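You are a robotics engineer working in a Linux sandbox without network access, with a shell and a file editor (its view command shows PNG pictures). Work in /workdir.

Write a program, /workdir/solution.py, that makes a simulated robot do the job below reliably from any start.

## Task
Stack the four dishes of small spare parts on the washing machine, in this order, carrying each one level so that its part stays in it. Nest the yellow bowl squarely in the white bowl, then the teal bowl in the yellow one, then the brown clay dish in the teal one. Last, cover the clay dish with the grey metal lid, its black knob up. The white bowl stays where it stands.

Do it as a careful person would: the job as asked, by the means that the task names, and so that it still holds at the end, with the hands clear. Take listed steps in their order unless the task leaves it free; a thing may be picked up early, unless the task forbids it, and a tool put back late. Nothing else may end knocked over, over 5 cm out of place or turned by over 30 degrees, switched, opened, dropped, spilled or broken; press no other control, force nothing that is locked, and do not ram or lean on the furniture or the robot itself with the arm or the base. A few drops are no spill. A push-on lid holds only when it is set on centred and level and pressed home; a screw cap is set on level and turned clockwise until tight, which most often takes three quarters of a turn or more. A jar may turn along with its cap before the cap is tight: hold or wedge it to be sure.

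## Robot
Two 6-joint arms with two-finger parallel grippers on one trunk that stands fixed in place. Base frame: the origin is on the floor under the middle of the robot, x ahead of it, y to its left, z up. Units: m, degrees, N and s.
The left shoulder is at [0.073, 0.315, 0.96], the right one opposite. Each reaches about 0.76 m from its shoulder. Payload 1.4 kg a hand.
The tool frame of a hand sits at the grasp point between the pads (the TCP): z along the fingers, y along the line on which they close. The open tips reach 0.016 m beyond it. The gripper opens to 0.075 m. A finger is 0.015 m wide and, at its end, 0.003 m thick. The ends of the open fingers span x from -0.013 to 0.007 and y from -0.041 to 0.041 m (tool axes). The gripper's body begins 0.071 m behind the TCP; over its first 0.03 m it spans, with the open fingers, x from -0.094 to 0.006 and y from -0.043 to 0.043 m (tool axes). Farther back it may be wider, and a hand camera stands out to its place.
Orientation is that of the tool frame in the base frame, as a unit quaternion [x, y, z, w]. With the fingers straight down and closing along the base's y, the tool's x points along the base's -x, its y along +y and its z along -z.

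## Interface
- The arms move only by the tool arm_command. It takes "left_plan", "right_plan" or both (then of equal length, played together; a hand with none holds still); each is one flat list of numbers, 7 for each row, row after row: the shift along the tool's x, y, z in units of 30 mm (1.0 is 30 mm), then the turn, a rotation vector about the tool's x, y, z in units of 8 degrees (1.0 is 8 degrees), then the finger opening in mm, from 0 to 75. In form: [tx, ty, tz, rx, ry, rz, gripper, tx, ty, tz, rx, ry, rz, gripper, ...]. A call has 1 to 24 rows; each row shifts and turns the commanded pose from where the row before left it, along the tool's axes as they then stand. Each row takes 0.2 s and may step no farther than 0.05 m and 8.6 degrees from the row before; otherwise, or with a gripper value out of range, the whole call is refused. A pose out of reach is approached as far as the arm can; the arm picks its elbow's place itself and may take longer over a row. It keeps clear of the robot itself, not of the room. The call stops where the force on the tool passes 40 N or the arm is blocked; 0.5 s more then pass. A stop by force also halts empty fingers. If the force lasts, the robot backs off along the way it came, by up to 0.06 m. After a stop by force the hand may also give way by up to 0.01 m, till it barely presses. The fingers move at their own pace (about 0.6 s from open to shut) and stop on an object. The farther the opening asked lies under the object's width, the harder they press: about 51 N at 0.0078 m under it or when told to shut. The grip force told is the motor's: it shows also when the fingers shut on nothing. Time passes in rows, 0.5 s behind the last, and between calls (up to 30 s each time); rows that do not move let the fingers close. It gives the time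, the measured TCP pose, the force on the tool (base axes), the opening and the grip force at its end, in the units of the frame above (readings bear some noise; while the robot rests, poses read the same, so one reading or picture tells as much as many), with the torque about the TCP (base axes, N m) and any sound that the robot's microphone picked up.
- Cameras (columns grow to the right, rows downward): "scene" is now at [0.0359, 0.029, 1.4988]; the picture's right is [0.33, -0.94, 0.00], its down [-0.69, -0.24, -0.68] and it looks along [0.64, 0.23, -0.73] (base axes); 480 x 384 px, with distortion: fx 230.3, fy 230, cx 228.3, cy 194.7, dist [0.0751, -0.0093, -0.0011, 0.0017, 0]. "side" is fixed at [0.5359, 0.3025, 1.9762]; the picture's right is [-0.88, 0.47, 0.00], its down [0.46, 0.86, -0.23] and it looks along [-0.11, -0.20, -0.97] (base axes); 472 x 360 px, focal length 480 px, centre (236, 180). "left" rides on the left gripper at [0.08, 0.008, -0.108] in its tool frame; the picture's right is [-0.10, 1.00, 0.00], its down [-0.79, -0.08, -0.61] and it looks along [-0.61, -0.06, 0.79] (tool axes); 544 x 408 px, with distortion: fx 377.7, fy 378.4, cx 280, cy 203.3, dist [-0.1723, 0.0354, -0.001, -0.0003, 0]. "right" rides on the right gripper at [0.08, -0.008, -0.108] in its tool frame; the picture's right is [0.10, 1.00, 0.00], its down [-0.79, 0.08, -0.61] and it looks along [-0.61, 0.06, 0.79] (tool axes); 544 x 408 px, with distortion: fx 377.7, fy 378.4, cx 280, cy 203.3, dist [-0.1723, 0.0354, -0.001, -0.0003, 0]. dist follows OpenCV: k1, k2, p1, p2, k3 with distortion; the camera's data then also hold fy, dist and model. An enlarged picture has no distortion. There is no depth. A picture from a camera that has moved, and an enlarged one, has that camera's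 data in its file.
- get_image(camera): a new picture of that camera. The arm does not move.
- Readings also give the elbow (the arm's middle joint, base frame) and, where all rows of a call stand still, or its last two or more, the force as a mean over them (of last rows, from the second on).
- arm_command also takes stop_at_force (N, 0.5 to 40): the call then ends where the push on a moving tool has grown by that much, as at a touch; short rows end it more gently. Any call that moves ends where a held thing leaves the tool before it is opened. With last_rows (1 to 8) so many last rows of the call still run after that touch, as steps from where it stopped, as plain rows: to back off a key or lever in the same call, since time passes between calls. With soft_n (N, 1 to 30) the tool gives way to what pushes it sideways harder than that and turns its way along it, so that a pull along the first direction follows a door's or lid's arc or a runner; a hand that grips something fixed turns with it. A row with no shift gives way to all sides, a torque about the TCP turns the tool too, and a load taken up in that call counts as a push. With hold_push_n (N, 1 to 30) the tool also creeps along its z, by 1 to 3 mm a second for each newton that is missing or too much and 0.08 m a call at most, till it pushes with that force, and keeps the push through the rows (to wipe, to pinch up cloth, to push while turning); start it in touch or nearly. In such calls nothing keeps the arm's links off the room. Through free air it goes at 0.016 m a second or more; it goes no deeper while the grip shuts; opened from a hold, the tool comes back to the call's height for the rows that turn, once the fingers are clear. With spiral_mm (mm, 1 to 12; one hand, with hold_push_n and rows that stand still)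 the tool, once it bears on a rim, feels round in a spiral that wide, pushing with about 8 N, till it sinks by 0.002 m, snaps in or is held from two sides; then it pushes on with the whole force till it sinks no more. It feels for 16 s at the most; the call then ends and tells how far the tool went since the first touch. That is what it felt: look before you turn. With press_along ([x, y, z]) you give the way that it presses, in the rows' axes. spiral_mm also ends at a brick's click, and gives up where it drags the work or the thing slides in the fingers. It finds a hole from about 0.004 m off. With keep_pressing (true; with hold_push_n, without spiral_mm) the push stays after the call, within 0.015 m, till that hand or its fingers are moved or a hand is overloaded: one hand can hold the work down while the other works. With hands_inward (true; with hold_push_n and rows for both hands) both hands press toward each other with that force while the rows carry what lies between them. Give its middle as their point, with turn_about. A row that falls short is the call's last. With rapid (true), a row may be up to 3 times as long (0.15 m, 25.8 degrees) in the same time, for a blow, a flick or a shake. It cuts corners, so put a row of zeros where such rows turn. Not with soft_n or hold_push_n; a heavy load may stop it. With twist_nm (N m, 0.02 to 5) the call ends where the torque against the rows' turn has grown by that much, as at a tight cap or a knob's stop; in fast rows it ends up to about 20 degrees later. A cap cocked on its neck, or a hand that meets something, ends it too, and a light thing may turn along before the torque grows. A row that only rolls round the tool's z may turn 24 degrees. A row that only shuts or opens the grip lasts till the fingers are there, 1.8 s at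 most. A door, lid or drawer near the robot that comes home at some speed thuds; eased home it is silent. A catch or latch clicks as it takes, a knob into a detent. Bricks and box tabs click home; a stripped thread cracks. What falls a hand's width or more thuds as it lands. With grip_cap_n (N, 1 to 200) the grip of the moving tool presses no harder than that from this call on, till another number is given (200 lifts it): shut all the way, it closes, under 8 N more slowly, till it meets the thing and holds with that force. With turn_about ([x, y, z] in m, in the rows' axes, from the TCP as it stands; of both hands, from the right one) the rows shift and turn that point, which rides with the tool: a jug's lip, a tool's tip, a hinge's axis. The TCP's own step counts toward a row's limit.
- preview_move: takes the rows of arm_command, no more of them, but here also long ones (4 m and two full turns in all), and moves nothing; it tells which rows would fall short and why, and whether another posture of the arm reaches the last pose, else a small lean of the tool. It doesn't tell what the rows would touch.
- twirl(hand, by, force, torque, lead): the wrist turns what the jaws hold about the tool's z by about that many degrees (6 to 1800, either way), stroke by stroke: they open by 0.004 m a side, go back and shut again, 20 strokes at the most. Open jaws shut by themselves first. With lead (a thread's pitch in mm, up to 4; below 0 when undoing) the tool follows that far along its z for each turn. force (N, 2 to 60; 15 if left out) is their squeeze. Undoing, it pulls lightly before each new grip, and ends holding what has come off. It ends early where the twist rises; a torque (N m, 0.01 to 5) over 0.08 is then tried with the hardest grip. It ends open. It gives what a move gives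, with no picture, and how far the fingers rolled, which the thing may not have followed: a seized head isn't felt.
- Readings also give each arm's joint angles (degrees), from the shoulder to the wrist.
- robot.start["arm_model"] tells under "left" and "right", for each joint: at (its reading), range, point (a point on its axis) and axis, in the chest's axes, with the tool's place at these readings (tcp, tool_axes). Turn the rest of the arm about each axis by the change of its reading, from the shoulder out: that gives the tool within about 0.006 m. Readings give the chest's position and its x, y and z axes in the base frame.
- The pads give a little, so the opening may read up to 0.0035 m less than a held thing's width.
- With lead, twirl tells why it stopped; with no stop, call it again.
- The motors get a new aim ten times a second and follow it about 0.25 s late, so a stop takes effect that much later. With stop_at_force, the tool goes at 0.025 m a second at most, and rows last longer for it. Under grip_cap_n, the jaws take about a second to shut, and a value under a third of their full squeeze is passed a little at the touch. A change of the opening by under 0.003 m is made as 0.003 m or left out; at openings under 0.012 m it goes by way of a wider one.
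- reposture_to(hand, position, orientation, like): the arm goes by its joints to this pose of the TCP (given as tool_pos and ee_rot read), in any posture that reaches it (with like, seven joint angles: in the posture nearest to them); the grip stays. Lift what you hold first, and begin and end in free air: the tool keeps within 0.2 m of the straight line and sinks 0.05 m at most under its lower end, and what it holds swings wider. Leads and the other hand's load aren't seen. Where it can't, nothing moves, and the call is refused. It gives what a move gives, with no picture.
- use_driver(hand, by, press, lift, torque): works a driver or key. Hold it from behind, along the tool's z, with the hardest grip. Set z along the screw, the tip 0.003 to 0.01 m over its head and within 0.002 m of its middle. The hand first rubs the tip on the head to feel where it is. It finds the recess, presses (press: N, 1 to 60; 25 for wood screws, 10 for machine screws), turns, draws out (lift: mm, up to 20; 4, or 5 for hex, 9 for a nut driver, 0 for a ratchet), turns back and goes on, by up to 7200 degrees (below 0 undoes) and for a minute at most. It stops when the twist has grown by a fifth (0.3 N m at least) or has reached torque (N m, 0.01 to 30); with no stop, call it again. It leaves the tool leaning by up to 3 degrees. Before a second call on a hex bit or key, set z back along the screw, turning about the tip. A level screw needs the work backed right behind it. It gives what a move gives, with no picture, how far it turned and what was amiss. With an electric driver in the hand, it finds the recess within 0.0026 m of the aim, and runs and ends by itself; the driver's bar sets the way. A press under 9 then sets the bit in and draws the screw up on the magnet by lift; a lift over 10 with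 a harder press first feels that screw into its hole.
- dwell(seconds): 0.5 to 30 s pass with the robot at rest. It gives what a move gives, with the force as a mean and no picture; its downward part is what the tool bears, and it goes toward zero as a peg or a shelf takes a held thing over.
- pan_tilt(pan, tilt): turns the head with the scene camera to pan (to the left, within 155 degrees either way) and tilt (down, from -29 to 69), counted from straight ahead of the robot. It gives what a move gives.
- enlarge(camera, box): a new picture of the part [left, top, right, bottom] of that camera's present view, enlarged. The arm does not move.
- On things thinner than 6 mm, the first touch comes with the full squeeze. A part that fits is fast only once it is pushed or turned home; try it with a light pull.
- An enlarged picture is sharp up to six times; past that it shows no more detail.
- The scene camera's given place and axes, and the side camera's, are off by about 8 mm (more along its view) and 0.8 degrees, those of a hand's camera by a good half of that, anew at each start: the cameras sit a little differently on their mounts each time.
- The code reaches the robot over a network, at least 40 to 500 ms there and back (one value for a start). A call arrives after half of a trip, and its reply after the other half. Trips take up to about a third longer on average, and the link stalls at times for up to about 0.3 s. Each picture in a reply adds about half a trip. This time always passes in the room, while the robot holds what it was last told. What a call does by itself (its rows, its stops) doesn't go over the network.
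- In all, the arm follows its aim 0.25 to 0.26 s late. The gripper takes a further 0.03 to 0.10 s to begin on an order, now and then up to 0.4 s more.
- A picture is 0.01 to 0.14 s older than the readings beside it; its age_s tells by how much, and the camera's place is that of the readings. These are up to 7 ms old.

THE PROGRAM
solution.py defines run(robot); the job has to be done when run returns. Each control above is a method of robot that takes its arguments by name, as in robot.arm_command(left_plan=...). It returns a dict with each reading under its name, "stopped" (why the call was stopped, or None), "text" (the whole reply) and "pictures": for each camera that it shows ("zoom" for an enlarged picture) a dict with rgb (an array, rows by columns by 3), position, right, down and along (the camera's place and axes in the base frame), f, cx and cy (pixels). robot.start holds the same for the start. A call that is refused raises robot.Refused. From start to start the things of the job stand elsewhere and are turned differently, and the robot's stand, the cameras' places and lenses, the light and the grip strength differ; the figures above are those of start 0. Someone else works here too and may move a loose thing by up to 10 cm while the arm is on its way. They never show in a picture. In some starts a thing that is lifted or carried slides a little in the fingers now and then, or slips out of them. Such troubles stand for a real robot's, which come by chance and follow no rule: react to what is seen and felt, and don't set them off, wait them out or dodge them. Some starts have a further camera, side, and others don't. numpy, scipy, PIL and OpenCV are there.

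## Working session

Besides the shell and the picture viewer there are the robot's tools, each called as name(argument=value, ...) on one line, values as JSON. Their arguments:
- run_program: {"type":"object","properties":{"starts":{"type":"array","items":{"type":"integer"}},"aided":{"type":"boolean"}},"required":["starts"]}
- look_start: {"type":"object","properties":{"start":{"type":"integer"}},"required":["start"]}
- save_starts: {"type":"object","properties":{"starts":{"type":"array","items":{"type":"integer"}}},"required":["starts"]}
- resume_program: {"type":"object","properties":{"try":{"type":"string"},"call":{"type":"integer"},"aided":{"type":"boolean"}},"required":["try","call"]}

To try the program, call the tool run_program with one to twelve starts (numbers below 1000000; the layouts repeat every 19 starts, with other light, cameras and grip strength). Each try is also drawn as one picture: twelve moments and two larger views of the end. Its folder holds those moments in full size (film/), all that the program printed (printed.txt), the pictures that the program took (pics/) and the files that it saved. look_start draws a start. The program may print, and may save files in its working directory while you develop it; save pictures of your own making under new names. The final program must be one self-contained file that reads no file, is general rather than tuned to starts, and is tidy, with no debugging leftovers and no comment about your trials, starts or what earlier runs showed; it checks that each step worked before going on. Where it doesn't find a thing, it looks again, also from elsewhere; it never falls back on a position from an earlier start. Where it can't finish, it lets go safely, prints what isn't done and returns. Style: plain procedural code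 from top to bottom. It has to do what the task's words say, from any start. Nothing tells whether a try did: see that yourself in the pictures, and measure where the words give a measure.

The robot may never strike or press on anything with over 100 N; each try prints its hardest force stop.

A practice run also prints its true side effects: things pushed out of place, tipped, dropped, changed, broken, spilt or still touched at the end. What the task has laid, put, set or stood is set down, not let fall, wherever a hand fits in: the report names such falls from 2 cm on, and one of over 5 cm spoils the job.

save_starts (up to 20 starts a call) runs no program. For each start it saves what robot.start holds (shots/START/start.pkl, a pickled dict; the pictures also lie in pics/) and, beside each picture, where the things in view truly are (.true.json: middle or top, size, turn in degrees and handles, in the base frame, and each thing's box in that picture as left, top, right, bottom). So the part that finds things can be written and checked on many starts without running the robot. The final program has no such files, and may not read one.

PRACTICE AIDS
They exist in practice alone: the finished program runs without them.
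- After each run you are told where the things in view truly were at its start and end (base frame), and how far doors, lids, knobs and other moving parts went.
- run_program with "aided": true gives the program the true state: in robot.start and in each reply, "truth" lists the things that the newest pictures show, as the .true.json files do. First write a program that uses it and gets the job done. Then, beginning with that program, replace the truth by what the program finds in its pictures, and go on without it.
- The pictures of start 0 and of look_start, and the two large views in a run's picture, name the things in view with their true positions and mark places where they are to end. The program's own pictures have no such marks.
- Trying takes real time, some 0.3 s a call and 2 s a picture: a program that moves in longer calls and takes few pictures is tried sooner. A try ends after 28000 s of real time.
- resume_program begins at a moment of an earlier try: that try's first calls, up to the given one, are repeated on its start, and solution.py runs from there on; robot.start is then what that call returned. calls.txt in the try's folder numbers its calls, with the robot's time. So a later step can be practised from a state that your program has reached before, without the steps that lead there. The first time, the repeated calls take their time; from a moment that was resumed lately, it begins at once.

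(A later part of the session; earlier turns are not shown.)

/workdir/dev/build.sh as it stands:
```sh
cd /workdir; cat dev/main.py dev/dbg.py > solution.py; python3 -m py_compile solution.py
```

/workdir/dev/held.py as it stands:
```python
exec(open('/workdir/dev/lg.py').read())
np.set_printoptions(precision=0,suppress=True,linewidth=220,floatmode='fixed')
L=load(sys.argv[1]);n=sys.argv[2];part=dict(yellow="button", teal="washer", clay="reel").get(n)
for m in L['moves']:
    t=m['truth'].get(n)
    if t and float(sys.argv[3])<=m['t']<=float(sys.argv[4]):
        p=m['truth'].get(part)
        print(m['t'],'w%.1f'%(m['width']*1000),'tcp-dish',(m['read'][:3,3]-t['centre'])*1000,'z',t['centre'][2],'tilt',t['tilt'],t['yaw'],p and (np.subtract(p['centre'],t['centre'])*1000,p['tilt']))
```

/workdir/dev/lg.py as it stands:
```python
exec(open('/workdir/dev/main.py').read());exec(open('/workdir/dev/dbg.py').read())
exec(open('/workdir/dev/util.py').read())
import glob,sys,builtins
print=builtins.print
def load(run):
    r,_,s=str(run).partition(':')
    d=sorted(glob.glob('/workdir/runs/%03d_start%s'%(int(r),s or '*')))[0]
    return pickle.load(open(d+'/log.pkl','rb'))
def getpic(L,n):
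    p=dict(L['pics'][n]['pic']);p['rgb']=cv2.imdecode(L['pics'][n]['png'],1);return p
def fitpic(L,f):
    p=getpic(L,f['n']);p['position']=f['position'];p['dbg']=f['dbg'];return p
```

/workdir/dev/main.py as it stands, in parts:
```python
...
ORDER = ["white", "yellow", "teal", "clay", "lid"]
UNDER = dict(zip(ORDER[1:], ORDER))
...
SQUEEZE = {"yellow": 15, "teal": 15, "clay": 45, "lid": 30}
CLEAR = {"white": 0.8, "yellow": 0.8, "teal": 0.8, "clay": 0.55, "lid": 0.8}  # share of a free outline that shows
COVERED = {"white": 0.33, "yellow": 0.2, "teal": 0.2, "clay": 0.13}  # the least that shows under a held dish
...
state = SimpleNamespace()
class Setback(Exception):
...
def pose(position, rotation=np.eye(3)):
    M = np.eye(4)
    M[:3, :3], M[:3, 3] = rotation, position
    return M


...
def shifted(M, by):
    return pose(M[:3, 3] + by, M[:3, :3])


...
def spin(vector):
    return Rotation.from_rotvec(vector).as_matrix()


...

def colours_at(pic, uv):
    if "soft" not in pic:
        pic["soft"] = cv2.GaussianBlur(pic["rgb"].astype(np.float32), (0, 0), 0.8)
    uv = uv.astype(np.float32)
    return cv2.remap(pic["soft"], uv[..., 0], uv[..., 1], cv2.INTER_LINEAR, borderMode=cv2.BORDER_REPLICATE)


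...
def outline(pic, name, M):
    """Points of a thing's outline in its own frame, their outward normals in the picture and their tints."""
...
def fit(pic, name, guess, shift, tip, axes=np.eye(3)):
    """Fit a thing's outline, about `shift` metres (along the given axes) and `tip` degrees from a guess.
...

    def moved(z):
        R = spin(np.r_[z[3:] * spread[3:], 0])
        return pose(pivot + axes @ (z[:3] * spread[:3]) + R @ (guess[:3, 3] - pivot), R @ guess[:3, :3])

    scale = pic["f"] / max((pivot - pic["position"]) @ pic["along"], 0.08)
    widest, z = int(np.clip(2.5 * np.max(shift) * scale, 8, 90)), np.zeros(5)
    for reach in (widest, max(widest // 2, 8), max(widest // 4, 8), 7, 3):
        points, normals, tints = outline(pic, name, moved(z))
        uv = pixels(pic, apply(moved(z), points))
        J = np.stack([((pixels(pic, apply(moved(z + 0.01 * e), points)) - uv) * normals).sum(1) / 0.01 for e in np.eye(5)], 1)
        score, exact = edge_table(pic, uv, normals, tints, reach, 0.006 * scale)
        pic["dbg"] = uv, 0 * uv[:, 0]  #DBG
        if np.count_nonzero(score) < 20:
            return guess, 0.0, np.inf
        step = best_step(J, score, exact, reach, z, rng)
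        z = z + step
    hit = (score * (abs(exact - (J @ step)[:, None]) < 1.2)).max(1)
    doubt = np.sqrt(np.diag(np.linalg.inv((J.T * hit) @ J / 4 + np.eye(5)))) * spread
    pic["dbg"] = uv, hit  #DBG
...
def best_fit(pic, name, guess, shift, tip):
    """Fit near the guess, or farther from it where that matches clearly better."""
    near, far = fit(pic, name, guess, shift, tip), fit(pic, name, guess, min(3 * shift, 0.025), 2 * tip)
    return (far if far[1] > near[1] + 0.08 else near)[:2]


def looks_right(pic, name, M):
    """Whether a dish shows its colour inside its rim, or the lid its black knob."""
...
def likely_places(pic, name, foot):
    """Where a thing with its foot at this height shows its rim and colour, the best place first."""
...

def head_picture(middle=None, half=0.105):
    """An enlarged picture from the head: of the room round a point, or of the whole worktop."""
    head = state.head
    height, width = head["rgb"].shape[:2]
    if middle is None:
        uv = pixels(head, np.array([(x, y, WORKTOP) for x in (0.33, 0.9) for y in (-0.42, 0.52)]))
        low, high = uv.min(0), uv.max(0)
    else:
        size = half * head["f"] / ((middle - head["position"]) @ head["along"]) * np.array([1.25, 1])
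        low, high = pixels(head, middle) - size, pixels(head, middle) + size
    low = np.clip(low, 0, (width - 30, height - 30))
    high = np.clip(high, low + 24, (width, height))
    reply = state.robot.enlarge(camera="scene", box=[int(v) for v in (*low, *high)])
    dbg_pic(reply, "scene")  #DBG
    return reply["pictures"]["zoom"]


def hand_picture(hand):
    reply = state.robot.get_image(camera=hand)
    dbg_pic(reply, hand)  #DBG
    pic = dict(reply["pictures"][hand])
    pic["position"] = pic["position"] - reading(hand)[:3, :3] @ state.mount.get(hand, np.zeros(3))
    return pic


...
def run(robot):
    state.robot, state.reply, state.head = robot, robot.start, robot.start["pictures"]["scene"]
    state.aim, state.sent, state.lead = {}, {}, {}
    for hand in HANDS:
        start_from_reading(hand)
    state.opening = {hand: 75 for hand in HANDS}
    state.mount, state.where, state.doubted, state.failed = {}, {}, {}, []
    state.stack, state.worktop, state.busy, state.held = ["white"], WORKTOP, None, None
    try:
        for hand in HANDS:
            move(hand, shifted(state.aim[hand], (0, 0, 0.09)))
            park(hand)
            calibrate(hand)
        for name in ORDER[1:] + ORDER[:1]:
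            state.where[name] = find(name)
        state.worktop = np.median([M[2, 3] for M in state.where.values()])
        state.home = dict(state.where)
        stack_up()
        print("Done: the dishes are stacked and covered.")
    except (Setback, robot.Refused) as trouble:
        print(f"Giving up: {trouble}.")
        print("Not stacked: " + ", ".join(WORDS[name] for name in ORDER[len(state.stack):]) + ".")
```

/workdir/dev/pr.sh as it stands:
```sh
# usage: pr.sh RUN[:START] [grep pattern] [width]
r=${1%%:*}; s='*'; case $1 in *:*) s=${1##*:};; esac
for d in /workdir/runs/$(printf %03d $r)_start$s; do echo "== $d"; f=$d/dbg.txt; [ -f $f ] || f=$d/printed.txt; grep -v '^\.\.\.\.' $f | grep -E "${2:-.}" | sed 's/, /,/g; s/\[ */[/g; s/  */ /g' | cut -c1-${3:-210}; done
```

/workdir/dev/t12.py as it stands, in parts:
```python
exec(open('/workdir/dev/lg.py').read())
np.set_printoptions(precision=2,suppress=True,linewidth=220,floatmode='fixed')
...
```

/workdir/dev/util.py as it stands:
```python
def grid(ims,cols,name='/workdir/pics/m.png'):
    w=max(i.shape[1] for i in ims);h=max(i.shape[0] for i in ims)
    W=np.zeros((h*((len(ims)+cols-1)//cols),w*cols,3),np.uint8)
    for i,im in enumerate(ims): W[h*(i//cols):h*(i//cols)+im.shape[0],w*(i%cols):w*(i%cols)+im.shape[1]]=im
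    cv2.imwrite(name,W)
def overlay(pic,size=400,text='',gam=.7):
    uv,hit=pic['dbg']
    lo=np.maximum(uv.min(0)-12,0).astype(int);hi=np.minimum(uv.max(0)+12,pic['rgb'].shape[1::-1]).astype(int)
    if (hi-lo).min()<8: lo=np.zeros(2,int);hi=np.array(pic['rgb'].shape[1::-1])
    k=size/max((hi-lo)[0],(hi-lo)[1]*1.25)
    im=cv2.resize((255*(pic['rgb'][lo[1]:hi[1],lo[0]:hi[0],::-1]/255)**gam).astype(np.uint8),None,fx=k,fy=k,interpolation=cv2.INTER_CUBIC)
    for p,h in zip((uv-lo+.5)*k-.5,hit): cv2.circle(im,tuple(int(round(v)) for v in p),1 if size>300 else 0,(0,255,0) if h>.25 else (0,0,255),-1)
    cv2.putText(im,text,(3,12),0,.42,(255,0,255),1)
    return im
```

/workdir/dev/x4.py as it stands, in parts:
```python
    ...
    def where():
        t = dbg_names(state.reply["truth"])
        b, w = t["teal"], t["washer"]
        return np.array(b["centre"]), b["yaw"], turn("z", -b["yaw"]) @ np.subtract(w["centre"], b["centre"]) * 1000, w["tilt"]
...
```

View /workdir/pics/m.png

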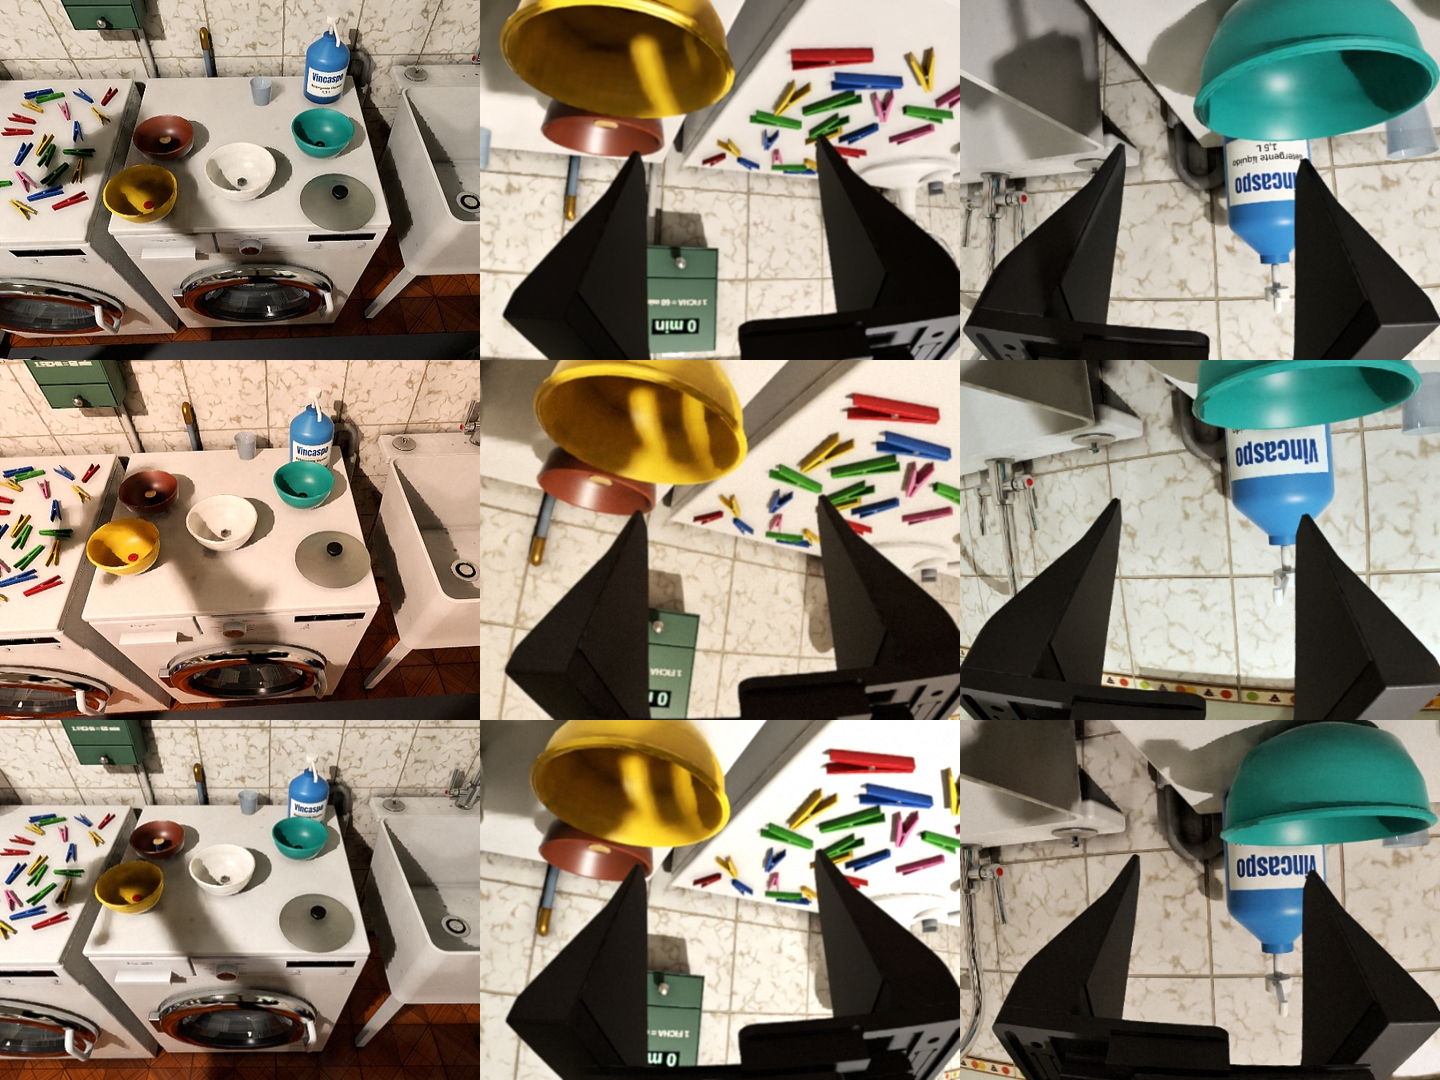

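```bash
cd /workdir && python3 - <<'E'
s=open('dev/main.py').read()
s=s.replace('''def colours_at(pic, uv):
    if "soft" not in pic:
        pic["soft"] = cv2.GaussianBlur(pic["rgb"].astype(np.float32), (0, 0), 0.8)
    uv = uv.astype(np.float32)
    return cv2.remap(pic["soft"], uv''','''def colours_at(pic, uv):
    uv = uv.astype(np.float32)
    return cv2.remap(pic["rgb"], uv''')
s=s.replace('''def head_picture(middle=None, half=0.105):''','''def developed(camera, pic):
    """A picture smoothed and freed of its camera's colour cast, which the pale room in its first picture tells."""
    rgb = cv2.GaussianBlur(pic["rgb"].astype(np.float32), (0, 0), 0.8)
    if camera not in state.gains:
        room = rgb[(rgb.max(-1) > 80) & (rgb.min(-1) > 0.45 * rgb.max(-1))]
        white = np.median(room, 0) if len(room) else np.ones(3, np.float32)
        state.gains[camera] = white.mean() / white
    gains = state.gains[camera]
    return {**pic, "rgb": np.minimum(rgb * gains, 255 * gains.min())}


def head_picture(middle=None, half=0.105):''')
s=s.replace('''    return reply["pictures"]["zoom"]''','''    return developed("scene", reply["pictures"]["zoom"])''')
s=s.replace('''    pic = dict(reply["pictures"][hand])''','''    pic = developed(hand, reply["pictures"][hand])''')
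s=s.replace('''    state.mount, state.where, state.doubted, state.failed = {}, {}, {}, []''','''    state.gains, state.mount, state.where, state.doubted, state.failed = {}, {}, {}, {}, []''')
s=s.replace('''        points, normals, tints = outline(pic, name, moved(z))
''','''        points, normals, tints = outline(pic, name, moved(z))
        if len(points) < 20:
            return guess, 0.0, np.inf
''')
s=s.replace('"clay": 0.55, "lid": 0.8}','"clay": 0.62, "lid": 0.8}')
open('dev/main.py','w').write(s)
s=open('dev/lg.py').read()
s=s.replace('''    p=dict(L['pics'][n]['pic']);p['rgb']=cv2.imdecode(L['pics'][n]['png'],1);return p''','''    def raw(n):
        p=dict(L['pics'][n]['pic']);p.pop('soft',None);p['rgb']=cv2.imdecode(L['pics'][n]['png'],1);return p
    cam=L['pics'][n]['cam'];keep=getattr(state,'gains',{});state.gains=L.setdefault('gains',{})
    if cam not in state.gains: developed(cam,raw([i for i,p in enumerate(L['pics']) if p['cam']==cam][0]))
    p=developed(cam,raw(n));state.gains=keep;return p''')
open('dev/lg.py','w').write(s)
E
cat > dev/t13.py <<'E'
# refit all logged fits of a batch with the present code: change in match and in error
exec(open('/workdir/dev/lg.py').read())
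import collections
np.set_printoptions(precision=2,suppress=True,linewidth=220,floatmode='fixed')
dbg_fit=lambda *a:None
R=collections.defaultdict(list)
for run in sys.argv[1:]:
    L=load(run);done=set()
    for f in L['fits']:
        if f['n'] is None or (f['n'],f['name']) in done: continue
        done.add((f['n'],f['name']))
        P=L['pics'][f['n']]
        snaps=[s for s in L['snaps']]
        state.where={}
        for g in L['fits']:
            if g is f: break
            t=L['pics'][g['n']]['truth'].get(g['name']) if g['n'] is not None else None
            if t and g['match']>.3 and L['pics'][g['n']]['cam']=='scene' and g['name']!=f['name'] and np.linalg.norm(g['M'][:3,3]-t['centre'])<.05: state.where[g['name']]=g['M']
        p=fitpic(L,f)
        if np.ndim(f['shift']): continue
        M,m,_=fit(p,f['name'],f['guess'],f['shift'],f['tip'])
        if f['match']>.25:
            R[f['name'],P['cam']=='scene'].append((f['match'],m,np.linalg.norm(M[:3,3]-f['M'][:3,3])*1000,f['name']=='fingers' or looks_right(p,f['name'],M),p.get('shows',1),run,f['n']))
    print(run,{k:v.round(2) for k,v in L['gains'].items()},flush=True)
for k,v in sorted(R.items()):
    a=np.array([x[:5] for x in v],float)
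    print(k,len(v),'match',a[:,:2].mean(0),'worst drop %.2f'%(a[:,1]-a[:,0]).min(),v[(a[:,1]-a[:,0]).argmin()][5:],'moved mean %.1f max %.1f'%(a[:,2].mean(),a[:,2].max()),v[a[:,2].argmax()][5:],'colour fails',[x[5:] for x in v if not x[3]][:8])
E
export OMP_NUM_THREADS=1 OPENBLAS_NUM_THREADS=1; (python3 dev/t13.py 24:45 24:39 24:40 24:41 18:7 18:2 > /tmp/a.txt &  python3 dev/t13.py 24:38 24:47 24:48 24:43 19:13 19:18 > /tmp/b.txt; wait); cat /tmp/a.txt /tmp/b.txt
```

```text
24:45 {'left': array([0.92, 0.99, 1.11], dtype=float32), 'right': array([0.98, 0.98, 1.04], dtype=float32), 'scene': array([0.86, 1.02, 1.17], dtype=float32)}
24:39 {'left': array([0.95, 1.00, 1.06], dtype=float32), 'right': array([0.95, 0.99, 1.06], dtype=float32), 'scene': array([0.93, 0.99, 1.09], dtype=float32)}
24:40 {'left': array([0.95, 1.00, 1.05], dtype=float32), 'right': array([1.00, 1.00, 1.01], dtype=float32), 'scene': array([0.98, 1.00, 1.02], dtype=float32)}
24:41 {'left': array([0.96, 0.99, 1.06], dtype=float32), 'right': array([0.99, 0.98, 1.03], dtype=float32), 'scene': array([0.99, 0.99, 1.02], dtype=float32)}
18:7 {'left': array([0.97, 0.98, 1.05], dtype=float32), 'right': array([0.95, 0.97, 1.10], dtype=float32), 'scene': array([0.92, 0.99, 1.11], dtype=float32)}
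18:2 {'left': array([0.94, 0.99, 1.07], dtype=float32), 'right': array([0.95, 0.98, 1.08], dtype=float32), 'scene': array([0.96, 0.98, 1.07], dtype=float32)}
('clay', False) 14 match [0.55 0.68] worst drop 0.05 ('24:40', 58) moved mean 4.5 max 8.7 ('24:41', 54) colour fails []
('clay', True) 132 match [0.49 0.61] worst drop -0.44 ('24:39', 56) moved mean 2.4 max 17.9 ('24:39', 56) colour fails [('24:45', 89), ('24:39', 56), ('24:40', 87), ('18:7', 86), ('18:2', 85)]
('fingers', False) 12 match [0.89 0.89] worst drop -0.01 ('24:41', 1) moved mean 0.0 max 0.0 ('18:7', 1) colour fails []
('lid', False) 13 match [0.75 0.75] worst drop -0.01 ('24:45', 77) moved mean 0.0 max 0.0 ('24:40', 80) colour fails []
('lid', True) 119 match [0.58 0.58] worst drop -0.02 ('24:45', 79) moved mean 0.1 max 5.4 ('24:45', 79) colour fails [('24:45', 79)]
('teal', False) 12 match [0.79 0.80] worst drop -0.01 ('18:7', 37) moved mean 0.3 max 3.7 ('18:2', 34) colour fails []
('teal', True) 114 match [0.66 0.68] worst drop -0.09 ('18:2', 61) moved mean 0.1 max 1.1 ('18:2', 48) colour fails []
('white', True) 18 match [0.70 0.69] worst drop -0.07 ('24:45', 18) moved mean 0.4 max 2.9 ('24:45', 11) colour fails [('24:39', 18)]
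('yellow', False) 12 match [0.74 0.75] worst drop -0.05 ('24:45', 12) moved mean 0.5 max 2.2 ('24:45', 12) colour fails []
('yellow', True) 103 match [0.65 0.68] worst drop -0.05 ('18:7', 20) moved mean 0.3 max 1.6 ('18:7', 19) colour fails []
24:38 {'left': array([0.93, 0.99, 1.10], dtype=float32), 'right': array([0.98, 0.97, 1.05], dtype=float32), 'scene': array([0.98, 0.98, 1.05], dtype=float32)}
24:47 {'left': array([0.95, 0.99, 1.06], dtype=float32), 'right': array([0.92, 0.99, 1.10], dtype=float32), 'scene': array([0.93, 1.00, 1.09], dtype=float32)}
24:48 {'left': array([0.98, 1.01, 1.01], dtype=float32), 'right': array([0.97, 0.99, 1.05], dtype=float32), 'scene': array([0.97, 1.00, 1.03], dtype=float32)}
24:43 {'left': array([1.00, 0.99, 1.01], dtype=float32), 'right': array([0.98, 0.99, 1.03], dtype=float32), 'scene': array([0.99, 0.99, 1.02], dtype=float32)}
19:13 {'left': array([0.96, 0.99, 1.05], dtype=float32), 'right': array([0.98, 0.98, 1.05], dtype=float32), 'scene': array([0.99, 0.98, 1.03], dtype=float32)}
19:18 {'left': array([1.01, 1.01, 0.99], dtype=float32), 'right': array([1.00, 1.00, 1.00], dtype=float32), 'scene': array([1.00, 1.01, 0.99], dtype=float32)}
('clay', False) 12 match [0.54 0.68] worst drop 0.01 ('24:48', 57) moved mean 4.4 max 9.1 ('24:48', 56) colour fails []
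('clay', True) 131 match [0.52 0.63] worst drop 0.02 ('24:43', 84) moved mean 2.3 max 11.4 ('24:47', 57) colour fails [('24:47', 91), ('24:48', 87), ('19:18', 96)]
('fingers', False) 12 match [0.90 0.90] worst drop -0.00 ('19:13', 0) moved mean 0.0 max 0.0 ('24:48', 1) colour fails []
('lid', False) 14 match [0.79 0.79] worst drop -0.01 ('24:48', 82) moved mean 0.0 max 0.1 ('24:47', 83) colour fails []
('lid', True) 114 match [0.60 0.60] worst drop -0.03 ('24:38', 81) moved mean 0.3 max 13.7 ('24:43', 76) colour fails [('24:38', 81), ('24:43', 76), ('19:13', 79)]
('teal', False) 14 match [0.79 0.79] worst drop -0.02 ('24:47', 32) moved mean 0.1 max 0.4 ('24:47', 33) colour fails []
('teal', True) 125 match [0.68 0.67] worst drop -0.10 ('19:13', 61) moved mean 0.1 max 0.7 ('24:43', 48) colour fails []
('white', True) 18 match [0.70 0.71] worst drop -0.01 ('24:47', 17) moved mean 0.2 max 3.3 ('19:18', 11) colour fails [('19:13', 19), ('19:18', 18)]
('yellow', False) 12 match [0.75 0.76] worst drop -0.01 ('24:48', 13) moved mean 0.3 max 2.2 ('24:43', 12) colour fails []
('yellow', True) 100 match [0.69 0.70] worst drop -0.05 ('19:18', 22) moved mean 0.2 max 5.6 ('24:47', 28) colour fails []
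```

```bash
cd /workdir && sh dev/pr.sh 24:39 | sed -n '/begin clay/,/plan lid/p' | cut -c1-230 | head -40; python3 dev/held.py 24:39 clay 190 202; sed -n '/t=19[0-9]\|t=20[0-2]/p' runs/024_start39/calls.txt | cut -c1-200 | head
```

```text
snap begin clay call 131
plan clay left 120 120 40 0.3
 fit 51 left clay d [-0.6 -2.7 -2.8] tilt [-1.2 2.5] m 0.54 c 1 dbt 0.5 err [10. 1. 2.]
 fit 52 left clay d [2.6 -4. 0.4] tilt [-0.4 2.1] m 0.53 c 1 dbt 1.0 err [12. -2. 3.]
 fit 53 left clay d [-1.9 2.6 1.1] tilt [-0.4 2. ] m 0.52 c 1 dbt 0.5 err [11. 0. 4.]
 fit 54 left clay d [0.1 -1.1 0.7] tilt [-0.4 2. ] m 0.50 c 1 dbt 0.5 err [11. -1. 5.]
 before close t 187.5 w 0.0449 0.1 F [-3.5,0.0,-1.5] lag [-0. -0. -0.] | teal [0.531,0.052,0.94] 0 98.0 | clay [0.651,0.23,0.878] 0 90.0 | part [0. 0.] 0
 touch t 191.6 w 0.0072 42.8 F [3.3,-0.1,0.2] lag [1. -3. 4.] | teal [0.531,0.052,0.94] 0 98.0 | clay [0.659,0.232,0.878] 1 96.0 | part [1. -1.] 1
 closed t 192.6 w 0.0072 43.3 F [3.5,-0.1,0.4] lag [1. -3. 4.] | teal [0.531,0.052,0.94] 0 98.0 | clay [0.659,0.232,0.878] 1 96.0 | part [1. -1.] 1
 fit 55 scene clay d [6.3 4.3 -1.9] tilt [1. -2.7] m 0.45 c 1 dbt 1.7 err [9. 5. 5.]
 lifted t 196.7 w 0.0071 42.9 F [8.9,0.8,-3.4] lag [-13. 2. -26.] | teal [0.531,0.052,0.94] 0 98.0 | clay [0.654,0.235,0.884] 3 96.0 | part [1. -1.] 3
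 !! t 199.5 stopped stopped in row 7 (left hand): the held thing left the tool; the commanded pose is now the measured one
The clay dish: the left arm didn't get there: stopped in row 7 (left hand): the held thing left the tool; the commanded pose is now the measured one.
 SETBACK t 199.5 w 0.0 39.5 F [0.6,-0.3,-0.4] lag [0. 0. 0.] | teal [0.531,0.052,0.94] 0 98.0 | clay [0.651,0.245,0.878] 0 89.0 | part [-3. 17.] 90
 fit 56 scene clay d [-13.3 -0.5 -10.9] tilt [0.9 0.6] m 0.44 c 0 dbt 1.5 err [-123. -189. 85.]
 fit 57 scene clay d [-0. 14.8 0.3] tilt [-0.4 -0.4] m 0.56 c 1 dbt 1.5 err [10. 5. 5.]
 stands? clay [119. 193.2 -90.6] [-0.4 -0.4]
 fit 58 scene teal d [0.1 0. -0.1] tilt [-0.2 -0.5] m 0.91 c 1 dbt 1.5 err [11. 5. 2.]
 stands? teal [1.2 -3. 4.2] [-0.2 -0.5]
 fit 59 scene lid d [0. -0. -0.] tilt [-0.3 -0.4] m 0.87 c 1 dbt 1.2 err [12. 6. 2.]
snap begin clay call 167
plan clay left 140 120 40 0.5
 fit 60 left clay d [-0.6 -0.1 -3.3] tilt [-2.5 1.7] m 0.53 c 1 dbt 0.6 err [11. 4. 2.]
 fit 61 left clay d [-2.6 1.2 2.9] tilt [-0.8 2.1] m 0.55 c 1 dbt 0.8 err [7. 5. 5.]
 fit 62 left clay d [-0. 0.1 0.2] tilt [-0.9 2.1] m 0.45 c 1 dbt 0.6 err [7. 5. 5.]
 before close t 233.9 w 0.0448 0.1 F [2.8,-0.9,1.4] lag [-1. -1. 0.] | teal [0.531,0.052,0.94] 0 98.0 | clay [0.651,0.245,0.878] 0 89.0 | part [-3. 17.] 90
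 touch t 238.6 w 0.0046 5.7 F [0.1,-0.3,0.0] lag [1. -4. -0.] | teal [0.531,0.052,0.94] 0 98.0 | clay [0.662,0.259,0.878] 0 110.0 | part [-11. 11.] 90
 closed t 239.6 w 0.0044 50.3 F [-5.2,-0.3,0.9] lag [1. -4. -0.] | teal [0.531,0.052,0.94] 0 98.0 | clay [0.662,0.259,0.878] 0 110.0 | part [-12. 11.] 90
 fit 63 scene clay d [9.8 14.9 -2.7] tilt [0.6 -1.5] m 0.42 c 1 dbt 2.2 err [11. 5. 5.]
 lifted t 243.6 w 0.0044 51.0 F [-0.3,0.0,-2.5] lag [-13. -1. -22.] | teal [0.531,0.052,0.94] 0 98.0 | clay [0.66,0.261,0.888] 1 110.0 | part [4. 16.] 89
 fit 64 scene clay d [4.6 -3.9 -3.9] tilt [-4.5 1.4] m 0.46 c 1 dbt 1.5 err [11. 5. 3.]
 beside t 250.3 w 0.0043 51.1 F [-1.2,-0.1,-6.6] lag [-9. 2. -24.] | teal [0.531,0.052,0.94] 0 98.0 | clay [0.63,0.202,1.023] 5 86.0 | part [12. 13.] 92
 fit 65 scene teal d [0. 0. -0.2] tilt [-0.3 -0.3] m 0.88 c 1 dbt 1.4 err [11. 5. 2.]
 way t 253.2 w 0.0043 51.2 F [11.7,-2.8,2.4] lag [-10. 3. -24.] | teal [0.531,0.052,0.94] 0 98.0 | clay [0.595,0.16,1.025] 3 80.0 | part [13. 11.] 91
 way t 257.1 w 0.0044 51.5 F [6.0,-1.5,-1.2] lag [-8. 6. -22.] | teal [0.531,0.052,0.94] 0 98.0 | clay [0.536,0.054,1.021] 0 68.0 | part [15. 9.] 90
 fit 66 scene clay d [1.5 -1.3 -5.8] tilt [-0.4 -0.7] m 0.49 c 1 dbt 1.3 err [10. 5. 2.]
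 over [3.8 2.1 -4.6] 0.8
 fit 67 scene clay d [0.6 -0.4 -0.2] tilt [-0.3 -0.2] m 0.50 c 1 dbt 1.2 err [10. 4. 2.]
 over [1.4 -1.5 0.1] 0.4
 fit 67 scene teal d [-0.1 -0.1 0.3] tilt [-0.2 -0.5] m 0.47 c 1 dbt 1.4 err [11. 5. 2.]
191.6 w7.2 tcp-dish [-16.  60.  25.] z 0.878 tilt 1 96.0 (array([ 1., -1., -7.]), 1)
192.6 w7.2 tcp-dish [-16.  60.  25.] z 0.878 tilt 1 96.0 (array([ 1., -1., -7.]), 1)
194.0 w7.2 tcp-dish [-16.  59.  26.] z 0.879 tilt 2 97.0 (array([ 1., -1., -7.]), 2)
195.5 w7.2 tcp-dish [-14.  58.  29.] z 0.882 tilt 4 97.0 (array([ 1., -1., -7.]), 4)
196.7 w7.1 tcp-dish [-15.  56.  28.] z 0.884 tilt 3 96.0 (array([ 1., -1., -7.]), 3)
199.5 w0.0 tcp-dish [ -7.  32. 105.] z 0.878 tilt 0 89.0 (array([-3., 17., -9.]), 90)
201.0 w11.0 tcp-dish [ -7.  32. 105.] z 0.878 tilt 0 89.0 (array([-3., 17., -9.]), 90)
202.0 w11.0 tcp-dish [ -9.  31. 115.] z 0.878 tilt 0 89.0 (array([-3., 17., -9.]), 90)
```

```bash
cd /workdir && cat > dev/t14.py <<'E'
exec(open('/workdir/dev/lg.py').read())
import warnings,time;warnings.simplefilter('error')
dbg_fit=lambda *a:None
rng=np.random.default_rng(int(sys.argv[2]));L=load(sys.argv[1]);t0=time.time();n=bad=0
while time.time()-t0<200:
    f=L['fits'][rng.integers(len(L['fits']))]
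    if f['n'] is None: continue
    p=fitpic(L,f);name=f['name'] if rng.random()<.6 else ORDER[rng.integers(5)]
    k=rng.choice([.003,.02,.06,.3])
    g=pose(f['guess'][:3,3]+rng.normal(0,k,3),spin(rng.normal(0,k*3,3))@f['guess'][:3,:3])
    state.where={UNDER[name]:shifted(g,rng.normal(0,.02,3))} if name in UNDER and rng.random()<.5 else {}
    if rng.random()<.08: p['rgb']=p['rgb']*0+rng.choice([0,128,255])
    if name in ORDER and rng.random()<.1: g=pose(p['position']+rng.normal(0,.03,3)-(0,0,.04))
    n+=1
    try:
        best_fit(p,name,g,rng.choice([.003,.015]),rng.choice([.1,4]))
        if name!='fingers':
            looks_right(p,name,g)
            if rng.random()<.1: likely_places(p,name,.85)
    except Exception:
        bad+=1
        if bad<6: print(name,k,traceback.format_exc()[-500:])
print(n,bad)
E
export OMP_NUM_THREADS=1 OPENBLAS_NUM_THREADS=1; (python3 dev/t14.py 24:49 1 > /tmp/a.txt &  python3 dev/t14.py 24:39 2 > /tmp/b.txt; wait); cat /tmp/a.txt /tmp/b.txt
```

```text
teal 0.003 t call last):
  File "/workdir/dev/t14.py", line 19, in <module>
    if rng.random()<.1: likely_places(p,name,.85)
                        ~~~~~~~~~~~~~^^^^^^^^^^^^
  File "<string>", line 370, in likely_places
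  File "<string>", line 370, in <genexpr>
cv2.error: OpenCV(4.12.0) /io/opencv/modules/imgproc/src/filter.simd.hpp:3096: error: (-213:The function/feature is not implemented) Unsupported combination of buffer format (=22), and destination format (=21) in function 'getLinearColumnFilter'


yellow 0.003 t call last):
  File "/workdir/dev/t14.py", line 19, in <module>
    if rng.random()<.1: likely_places(p,name,.85)
                        ~~~~~~~~~~~~~^^^^^^^^^^^^
  File "<string>", line 370, in likely_places
  File "<string>", line 370, in <genexpr>
cv2.error: OpenCV(4.12.0) /io/opencv/modules/imgproc/src/filter.simd.hpp:3096: error: (-213:The function/feature is not implemented) Unsupported combination of buffer format (=22), and destination format (=21) in function 'getLinearColumnFilter'


lid 0.02 t call last):
  File "/workdir/dev/t14.py", line 19, in <module>
    if rng.random()<.1: likely_places(p,name,.85)
                        ~~~~~~~~~~~~~^^^^^^^^^^^^
  File "<string>", line 370, in likely_places
  File "<string>", line 370, in <genexpr>
cv2.error: OpenCV(4.12.0) /io/opencv/modules/imgproc/src/filter.simd.hpp:3096: error: (-213:The function/feature is not implemented) Unsupported combination of buffer format (=22), and destination format (=21) in function 'getLinearColumnFilter'


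white 0.06 t call last):
  File "/workdir/dev/t14.py", line 19, in <module>
    if rng.random()<.1: likely_places(p,name,.85)
                        ~~~~~~~~~~~~~^^^^^^^^^^^^
  File "<string>", line 370, in likely_places
  File "<string>", line 370, in <genexpr>
cv2.error: OpenCV(4.12.0) /io/opencv/modules/imgproc/src/filter.simd.hpp:3096: error: (-213:The function/feature is not implemented) Unsupported combination of buffer format (=22), and destination format (=21) in function 'getLinearColumnFilter'


clay 0.06 t call last):
  File "/workdir/dev/t14.py", line 19, in <module>
    if rng.random()<.1: likely_places(p,name,.85)
                        ~~~~~~~~~~~~~^^^^^^^^^^^^
  File "<string>", line 370, in likely_places
  File "<string>", line 370, in <genexpr>
cv2.error: OpenCV(4.12.0) /io/opencv/modules/imgproc/src/filter.simd.hpp:3096: error: (-213:The function/feature is not implemented) Unsupported combination of buffer format (=22), and destination format (=21) in function 'getLinearColumnFilter'


2187 15
yellow 0.06 t call last):
  File "/workdir/dev/t14.py", line 19, in <module>
    if rng.random()<.1: likely_places(p,name,.85)
                        ~~~~~~~~~~~~~^^^^^^^^^^^^
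  File "<string>", line 370, in likely_places
  File "<string>", line 370, in <genexpr>
cv2.error: OpenCV(4.12.0) /io/opencv/modules/imgproc/src/filter.simd.hpp:3096: error: (-213:The function/feature is not implemented) Unsupported combination of buffer format (=22), and destination format (=21) in function 'getLinearColumnFilter'


lid 0.02 t call last):
  File "/workdir/dev/t14.py", line 19, in <module>
    if rng.random()<.1: likely_places(p,name,.85)
                        ~~~~~~~~~~~~~^^^^^^^^^^^^
  File "<string>", line 370, in likely_places
  File "<string>", line 370, in <genexpr>
cv2.error: OpenCV(4.12.0) /io/opencv/modules/imgproc/src/filter.simd.hpp:3096: error: (-213:The function/feature is not implemented) Unsupported combination of buffer format (=22), and destination format (=21) in function 'getLinearColumnFilter'


clay 0.06 t call last):
  File "/workdir/dev/t14.py", line 19, in <module>
    if rng.random()<.1: likely_places(p,name,.85)
                        ~~~~~~~~~~~~~^^^^^^^^^^^^
  File "<string>", line 370, in likely_places
  File "<string>", line 370, in <genexpr>
cv2.error: OpenCV(4.12.0) /io/opencv/modules/imgproc/src/filter.simd.hpp:3096: error: (-213:The function/feature is not implemented) Unsupported combination of buffer format (=22), and destination format (=21) in function 'getLinearColumnFilter'


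clay 0.06 t call last):
  File "/workdir/dev/t14.py", line 19, in <module>
    if rng.random()<.1: likely_places(p,name,.85)
                        ~~~~~~~~~~~~~^^^^^^^^^^^^
  File "<string>", line 370, in likely_places
  File "<string>", line 370, in <genexpr>
cv2.error: OpenCV(4.12.0) /io/opencv/modules/imgproc/src/filter.simd.hpp:3096: error: (-213:The function/feature is not implemented) Unsupported combination of buffer format (=22), and destination format (=21) in function 'getLinearColumnFilter'


clay 0.02 t call last):
  File "/workdir/dev/t14.py", line 19, in <module>
    if rng.random()<.1: likely_places(p,name,.85)
                        ~~~~~~~~~~~~~^^^^^^^^^^^^
  File "<string>", line 370, in likely_places
  File "<string>", line 370, in <genexpr>
cv2.error: OpenCV(4.12.0) /io/opencv/modules/imgproc/src/filter.simd.hpp:3096: error: (-213:The function/feature is not implemented) Unsupported combination of buffer format (=22), and destination format (=21) in function 'getLinearColumnFilter'


2074 13Exception ignored in: <_io.FileIO name='/workdir/runs/024_start49/log.pkl' mode='rb' closefd=True>
Traceback (most recent call last):
  File "<string>", line 8, in load
ResourceWarning: unclosed file <_io.BufferedReader name='/workdir/runs/024_start49/log.pkl'>
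Exception ignored in: <_io.FileIO name='/workdir/runs/024_start39/log.pkl' mode='rb' closefd=True>
Traceback (most recent call last):
  File "<string>", line 8, in load
ResourceWarning: unclosed file <_io.BufferedReader name='/workdir/runs/024_start39/log.pkl'>
```

```bash
cd /workdir && sed -i "s/rng.choice(\[0,128,255\])/np.float32(rng.choice([0,128,255]))/; s/time.time()-t0<200/time.time()-t0<100/" dev/t14.py && export OMP_NUM_THREADS=1 OPENBLAS_NUM_THREADS=1; (python3 dev/t14.py 24:49 1 > /tmp/a.txt 2>/dev/null &  python3 dev/t14.py 24:39 2 > /tmp/b.txt 2>/dev/null; wait); cat /tmp/a.txt /tmp/b.txt; grep -n '"soft"\|soft' dev/main.py dev/dbg.py; sh dev/build.sh; cp dev/main.py dev/main_v25.py
```

```text
1049 0
996 0
dev/dbg.py:53:    keep["head"] = {k: (np.zeros(v.shape, np.uint8)[:, :, :0] if k == "rgb" else v) for k, v in state.head.items() if k not in ("soft", "dbg")}
```

run_program(starts=[49,50,51,52,53,54,55,56,57,58,59,60], aided=true)

```text
start 49: the program ran to its end; ended at 424 s after 345 calls; force stops 0; side effects: none; picture: runs/025_start49/film.png
truly, at the start (base frame, m): plastic bowl middle [0.55, 0.26, 0.883], turned 90.0 degrees; breakfast bowl top [0.61, 0.06, 0.855], turned 90.0 degrees; plastic bowl middle [0.73, -0.13, 0.883], turned 90.0 degrees; mill bowl top [0.55, 0.26, 0.855], turned 90.0 degrees; clay bowl middle [0.73, 0.24, 0.878], turned 90.0 degrees; fruit bowl top [0.73, -0.13, 0.855], turned 90.0 degrees; pot lid middle [0.55, -0.15, 0.873], turned 90.0 degrees; coat button middle [0.55, 0.26, 0.857], turned 90.0 degrees; washing machine soap drawer middle [0.537, 0.266, 0.77], slid to 0.0 (shut 0.0, open 0.2); washing machine start button middle [0.454, -0.175, 0.76], slid to -0.0 (shut 0.0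, open 0.002); tumble dryer start button middle [0.434, 0.465, 0.76], slid to -0.0 (shut 0.0, open 0.002); clothes peg middle [0.533, 0.47, 0.855], turned 121.0 degrees; arm of a red peg middle [0.541, 0.477, 0.855], turned to -0.0 degrees (shut 0.0, open 22.0); washing machine program dial middle [0.446, 0.085, 0.776], turned to -0.0 degrees (shut 0.0, open 315.0); washing machine power button middle [0.454, -0.07, 0.76], slid to -0.0 (shut 0.0, open 0.002); clothes peg middle [0.556, 0.53, 0.855], turned 113.0 degrees
truly, at the end (base frame, m): plastic bowl middle [0.612, 0.07, 0.896], turned 90.0 degrees; breakfast bowl top [0.61, 0.069, 0.855], turned 90.0 degrees; plastic bowl middle [0.612, 0.07, 0.923], turned 126.0 degrees; mill bowl top [0.612, 0.07, 0.868], turned 90.0 degrees; clay bowl middle [0.615, 0.069, 0.96], turned 71.0 degrees; fruit bowl top [0.612, 0.07, 0.895], turned 126.0 degrees; pot lid middle [0.615, 0.07, 1.011], turned 109.0 degrees; clothes peg middle [0.516, 0.574, 0.855], turned 53.0 degrees; arm of a yellow peg middle [0.526, 0.569, 0.855], turned to -0.0 degrees (shut 0.0, open 22.0); clothes peg middle [0.533, 0.47, 0.855], turned 121.0 degrees; arm of a red peg middle [0.541, 0.477, 0.855], turned to -0.0 degrees (shut 0.0, open 22.0); clothes peg middle [0.556, 0.53, 0.855], turned 113.0 degrees; arm of a blue peg middle [0.565, 0.536, 0.855], turned to -0.0 degrees (shut 0.0, open 22.0); clothes peg middle [0.531, 0.635, 0.855], turned -164.0 degrees; arm of a pink peg middle [0.526, 0.645, 0.855], turned to -0.0 degrees (shut 0.0, open 22.0); arm of a pink peg middle [0.515, 0.682, 0.855], turned to -0.0 degrees (shut 0.0, open 22.0)
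truly, parts that move: washing machine soap drawer slides from 0 (shut) to 200 (open) mm: 0 at the start, 0 to 0 on the way, 0 at the end; washing machine start button slides from 0 (shut) to 2 (open) mm: -0 at the start, -0 to -0 on the way, -0 at the end; tumble dryer start button slides from 0 (shut) to 2 (open) mm: -0 at the start, -0 to -0 on the way, -0 at the end; arm of a red peg turns from 0 (shut) to 22 (open) degrees: -0 at the start, -0 to -0 on the way, -0 at the end; washing machine program dial turns from 0 (shut) to 315 (open) degrees: -0 at the start, -0 to -0 on the way, -0 at the end; washing machine power button slides from 0 (shut) to 2 (open) mm: -0 at the start, -0 to -0 on the way, -0 at the end; arm of a yellow peg turns from 0 (shut) to 22 (open) degrees: -0 at the start, -0 to -0 on the way, -0 at the end; arm of a blue peg turns from 0 (shut) to 22 (open) degrees: -0 at the start, -0 to -0 on the way, -0 at the end
The teal bowl: the head doesn't see it in the hand.
Done: the dishes are stacked and covered.

start 50: the program ran to its end; ended at 380 s after 257 calls; force stops 0; side effects: none; picture: runs/025_start50/film.png
truly, at the start (base frame, m): plastic bowl middle [0.5, 0.252, 0.883], turned 90.0 degrees; breakfast bowl top [0.56, 0.052, 0.855], turned 90.0 degrees; plastic bowl middle [0.68, -0.138, 0.883], turned 90.0 degrees; mill bowl top [0.5, 0.252, 0.855], turned 90.0 degrees; clay bowl middle [0.68, 0.232, 0.878], turned 90.0 degrees; fruit bowl top [0.68, -0.138, 0.855], turned 90.0 degrees; pot lid middle [0.5, -0.158, 0.873], turned 90.0 degrees; washing machine start button middle [0.404, -0.175, 0.76], slid to -0.0 (shut 0.0, open 0.002); coat button middle [0.5, 0.252, 0.857], turned 90.0 degrees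; washing machine soap drawer middle [0.487, 0.266, 0.77], slid to 0.0 (shut 0.0, open 0.2); tumble dryer start button middle [0.384, 0.465, 0.76], slid to -0.0 (shut 0.0, open 0.002); clothes peg middle [0.483, 0.47, 0.855], turned 121.0 degrees; arm of a red peg middle [0.491, 0.477, 0.855], turned to -0.0 degrees (shut 0.0, open 22.0); washing machine program dial middle [0.396, 0.085, 0.776], turned to -0.0 degrees (shut 0.0, open 315.0); washing machine power button middle [0.404, -0.07, 0.76], slid to -0.0 (shut 0.0, open 0.002); clothes peg middle [0.506, 0.53, 0.855], turned 113.0 degrees
truly, at the end (base frame, m): plastic bowl middle [0.561, 0.051, 0.905], turned 75.0 degrees; breakfast bowl top [0.561, 0.052, 0.855], turned 90.0 degrees; plastic bowl middle [0.561, 0.052, 0.94], turned 95.0 degrees; mill bowl top [0.562, 0.051, 0.877], turned 75.0 degrees; clay bowl middle [0.56, 0.056, 0.974], turned 72.0 degrees; fruit bowl top [0.561, 0.05, 0.911], turned 95.0 degrees; pot lid middle [0.56, 0.053, 1.025], turned 110.0 degrees; clothes peg middle [0.466, 0.574, 0.855], turned 53.0 degrees; arm of a yellow peg middle [0.476, 0.569, 0.855], turned to -0.0 degrees (shut 0.0, open 22.0); clothes peg middle [0.483, 0.47, 0.855], turned 121.0 degrees; arm of a red peg middle [0.491, 0.477, 0.855], turned to -0.0 degrees (shut 0.0, open 22.0); clothes peg middle [0.506, 0.53, 0.855], turned 113.0 degrees; arm of a blue peg middle [0.515, 0.536, 0.855], turned to -0.0 degrees (shut 0.0, open 22.0); clothes peg middle [0.481, 0.635, 0.855], turned -164.0 degrees; arm of a pink peg middle [0.476, 0.645, 0.855], turned to -0.0 degrees (shut 0.0, open 22.0); arm of a pink peg middle [0.465, 0.682, 0.855], turned to -0.0 degrees (shut 0.0, open 22.0)
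truly, parts that move: washing machine start button slides from 0 (shut) to 2 (open) mm: -0 at the start, -0 to -0 on the way, -0 at the end; washing machine soap drawer slides from 0 (shut) to 200 (open) mm: 0 at the start, 0 to 0 on the way, 0 at the end; tumble dryer start button slides from 0 (shut) to 2 (open) mm: -0 at the start, -0 to -0 on the way, -0 at the end; arm of a red peg turns from 0 (shut) to 22 (open) degrees: -0 at the start, -0 to -0 on the way, -0 at the end; washing machine program dial turns from 0 (shut) to 315 (open) degrees: -0 at the start, -0 to -0 on the way, -0 at the end; washing machine power button slides from 0 (shut) to 2 (open) mm: -0 at the start, -0 to -0 on the way, -0 at the end; arm of a yellow peg turns from 0 (shut) to 22 (open) degrees: -0 at the start, -0 to -0 on the way, -0 at the end; arm of a blue peg turns from 0 (shut) to 22 (open) degrees: -0 at the start, -0 to -0 on the way, -0 at the end
Done: the dishes are stacked and covered.

start 51: the program ran to its end; ended at 408 s after 255 calls; force stops 0; side effects: none; picture: runs/025_start51/film.png
truly, at the start (base frame, m): plastic bowl middle [0.421, 0.25, 0.883], turned 90.0 degrees; breakfast bowl top [0.481, 0.05, 0.855], turned 90.0 degrees; plastic bowl middle [0.601, -0.14, 0.883], turned 90.0 degrees; mill bowl top [0.421, 0.25, 0.855], turned 90.0 degrees; clay bowl middle [0.601, 0.23, 0.878], turned 90.0 degrees; fruit bowl top [0.601, -0.14, 0.855], turned 90.0 degrees; pot lid middle [0.421, -0.16, 0.873], turned 90.0 degrees; coat button middle [0.421, 0.25, 0.857], turned 90.0 degrees; clothes peg middle [0.433, 0.42, 0.855], turned 121.0 degrees; arm of a red peg middle [0.441, 0.427, 0.855], turned to -0.0 degrees (shut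 0.0, open 22.0); washing machine start button middle [0.354, -0.225, 0.76], slid to -0.0 (shut 0.0, open 0.002); washing machine soap drawer middle [0.437, 0.216, 0.77], slid to 0.0 (shut 0.0, open 0.2); arm of a yellow peg middle [0.532, 0.421, 0.855], turned to -0.0 degrees (shut 0.0, open 22.0); clothes peg middle [0.529, 0.432, 0.855], turned 4.0 degrees; clothes peg middle [0.456, 0.48, 0.855], turned 113.0 degrees; arm of a blue peg middle [0.465, 0.486, 0.855], turned to -0.0 degrees (shut 0.0, open 22.0)
truly, at the end (base frame, m): plastic bowl middle [0.484, 0.05, 0.906], turned 72.0 degrees; breakfast bowl top [0.484, 0.05, 0.855], turned 90.0 degrees; plastic bowl middle [0.484, 0.05, 0.933], turned 108.0 degrees; mill bowl top [0.483, 0.05, 0.878], turned 72.0 degrees; clay bowl middle [0.487, 0.05, 0.967], turned 68.0 degrees; fruit bowl top [0.484, 0.05, 0.905], turned 108.0 degrees; pot lid middle [0.484, 0.051, 1.018], turned 112.0 degrees; clothes peg middle [0.416, 0.524, 0.855], turned 53.0 degrees; arm of a yellow peg middle [0.426, 0.519, 0.855], turned to -0.0 degrees (shut 0.0, open 22.0); clothes peg middle [0.431, 0.585, 0.855], turned -164.0 degrees; arm of a pink peg middle [0.426, 0.595, 0.855], turned to -0.0 degrees (shut 0.0, open 22.0); clothes peg middle [0.456, 0.48, 0.855], turned 113.0 degrees; arm of a blue peg middle [0.465, 0.486, 0.855], turned to -0.0 degrees (shut 0.0, open 22.0); arm of a pink peg middle [0.415, 0.632, 0.855], turned to -0.0 degrees (shut 0.0, open 22.0); clothes peg middle [0.433, 0.42, 0.855], turned 121.0 degrees; arm of a red peg middle [0.441, 0.427, 0.855], turned to -0.0 degrees (shut 0.0, open 22.0)
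truly, parts that move: arm of a red peg turns from 0 (shut) to 22 (open) degrees: -0 at the start, -0 to -0 on the way, -0 at the end; washing machine start button slides from 0 (shut) to 2 (open) mm: -0 at the start, -0 to -0 on the way, -0 at the end; washing machine soap drawer slides from 0 (shut) to 200 (open) mm: 0 at the start, 0 to 0 on the way, 0 at the end; arm of a yellow peg turns from 0 (shut) to 22 (open) degrees: -0 at the start, -0 to -0 on the way, -0 at the end; arm of a blue peg turns from 0 (shut) to 22 (open) degrees: -0 at the start, -0 to -0 on the way, -0 at the end; washing machine power button slides from 0 (shut) to 2 (open) mm: -0 at the start, -0 to -0 on the way, -0 at the end; arm of a pink peg turns from 0 (shut) to 22 (open) degrees: -0 at the start, -0 to -0 on the way, -0 at the end; arm of a pink peg turns from 0 (shut) to 22 (open) degrees: -0 at the start, -0 to -0 on the way, -0 at the end
Done: the dishes are stacked and covered.

start 52: the program ran to its end; ended at 412 s after 329 calls; force stops 0; side effects: none; picture: runs/025_start52/film.png
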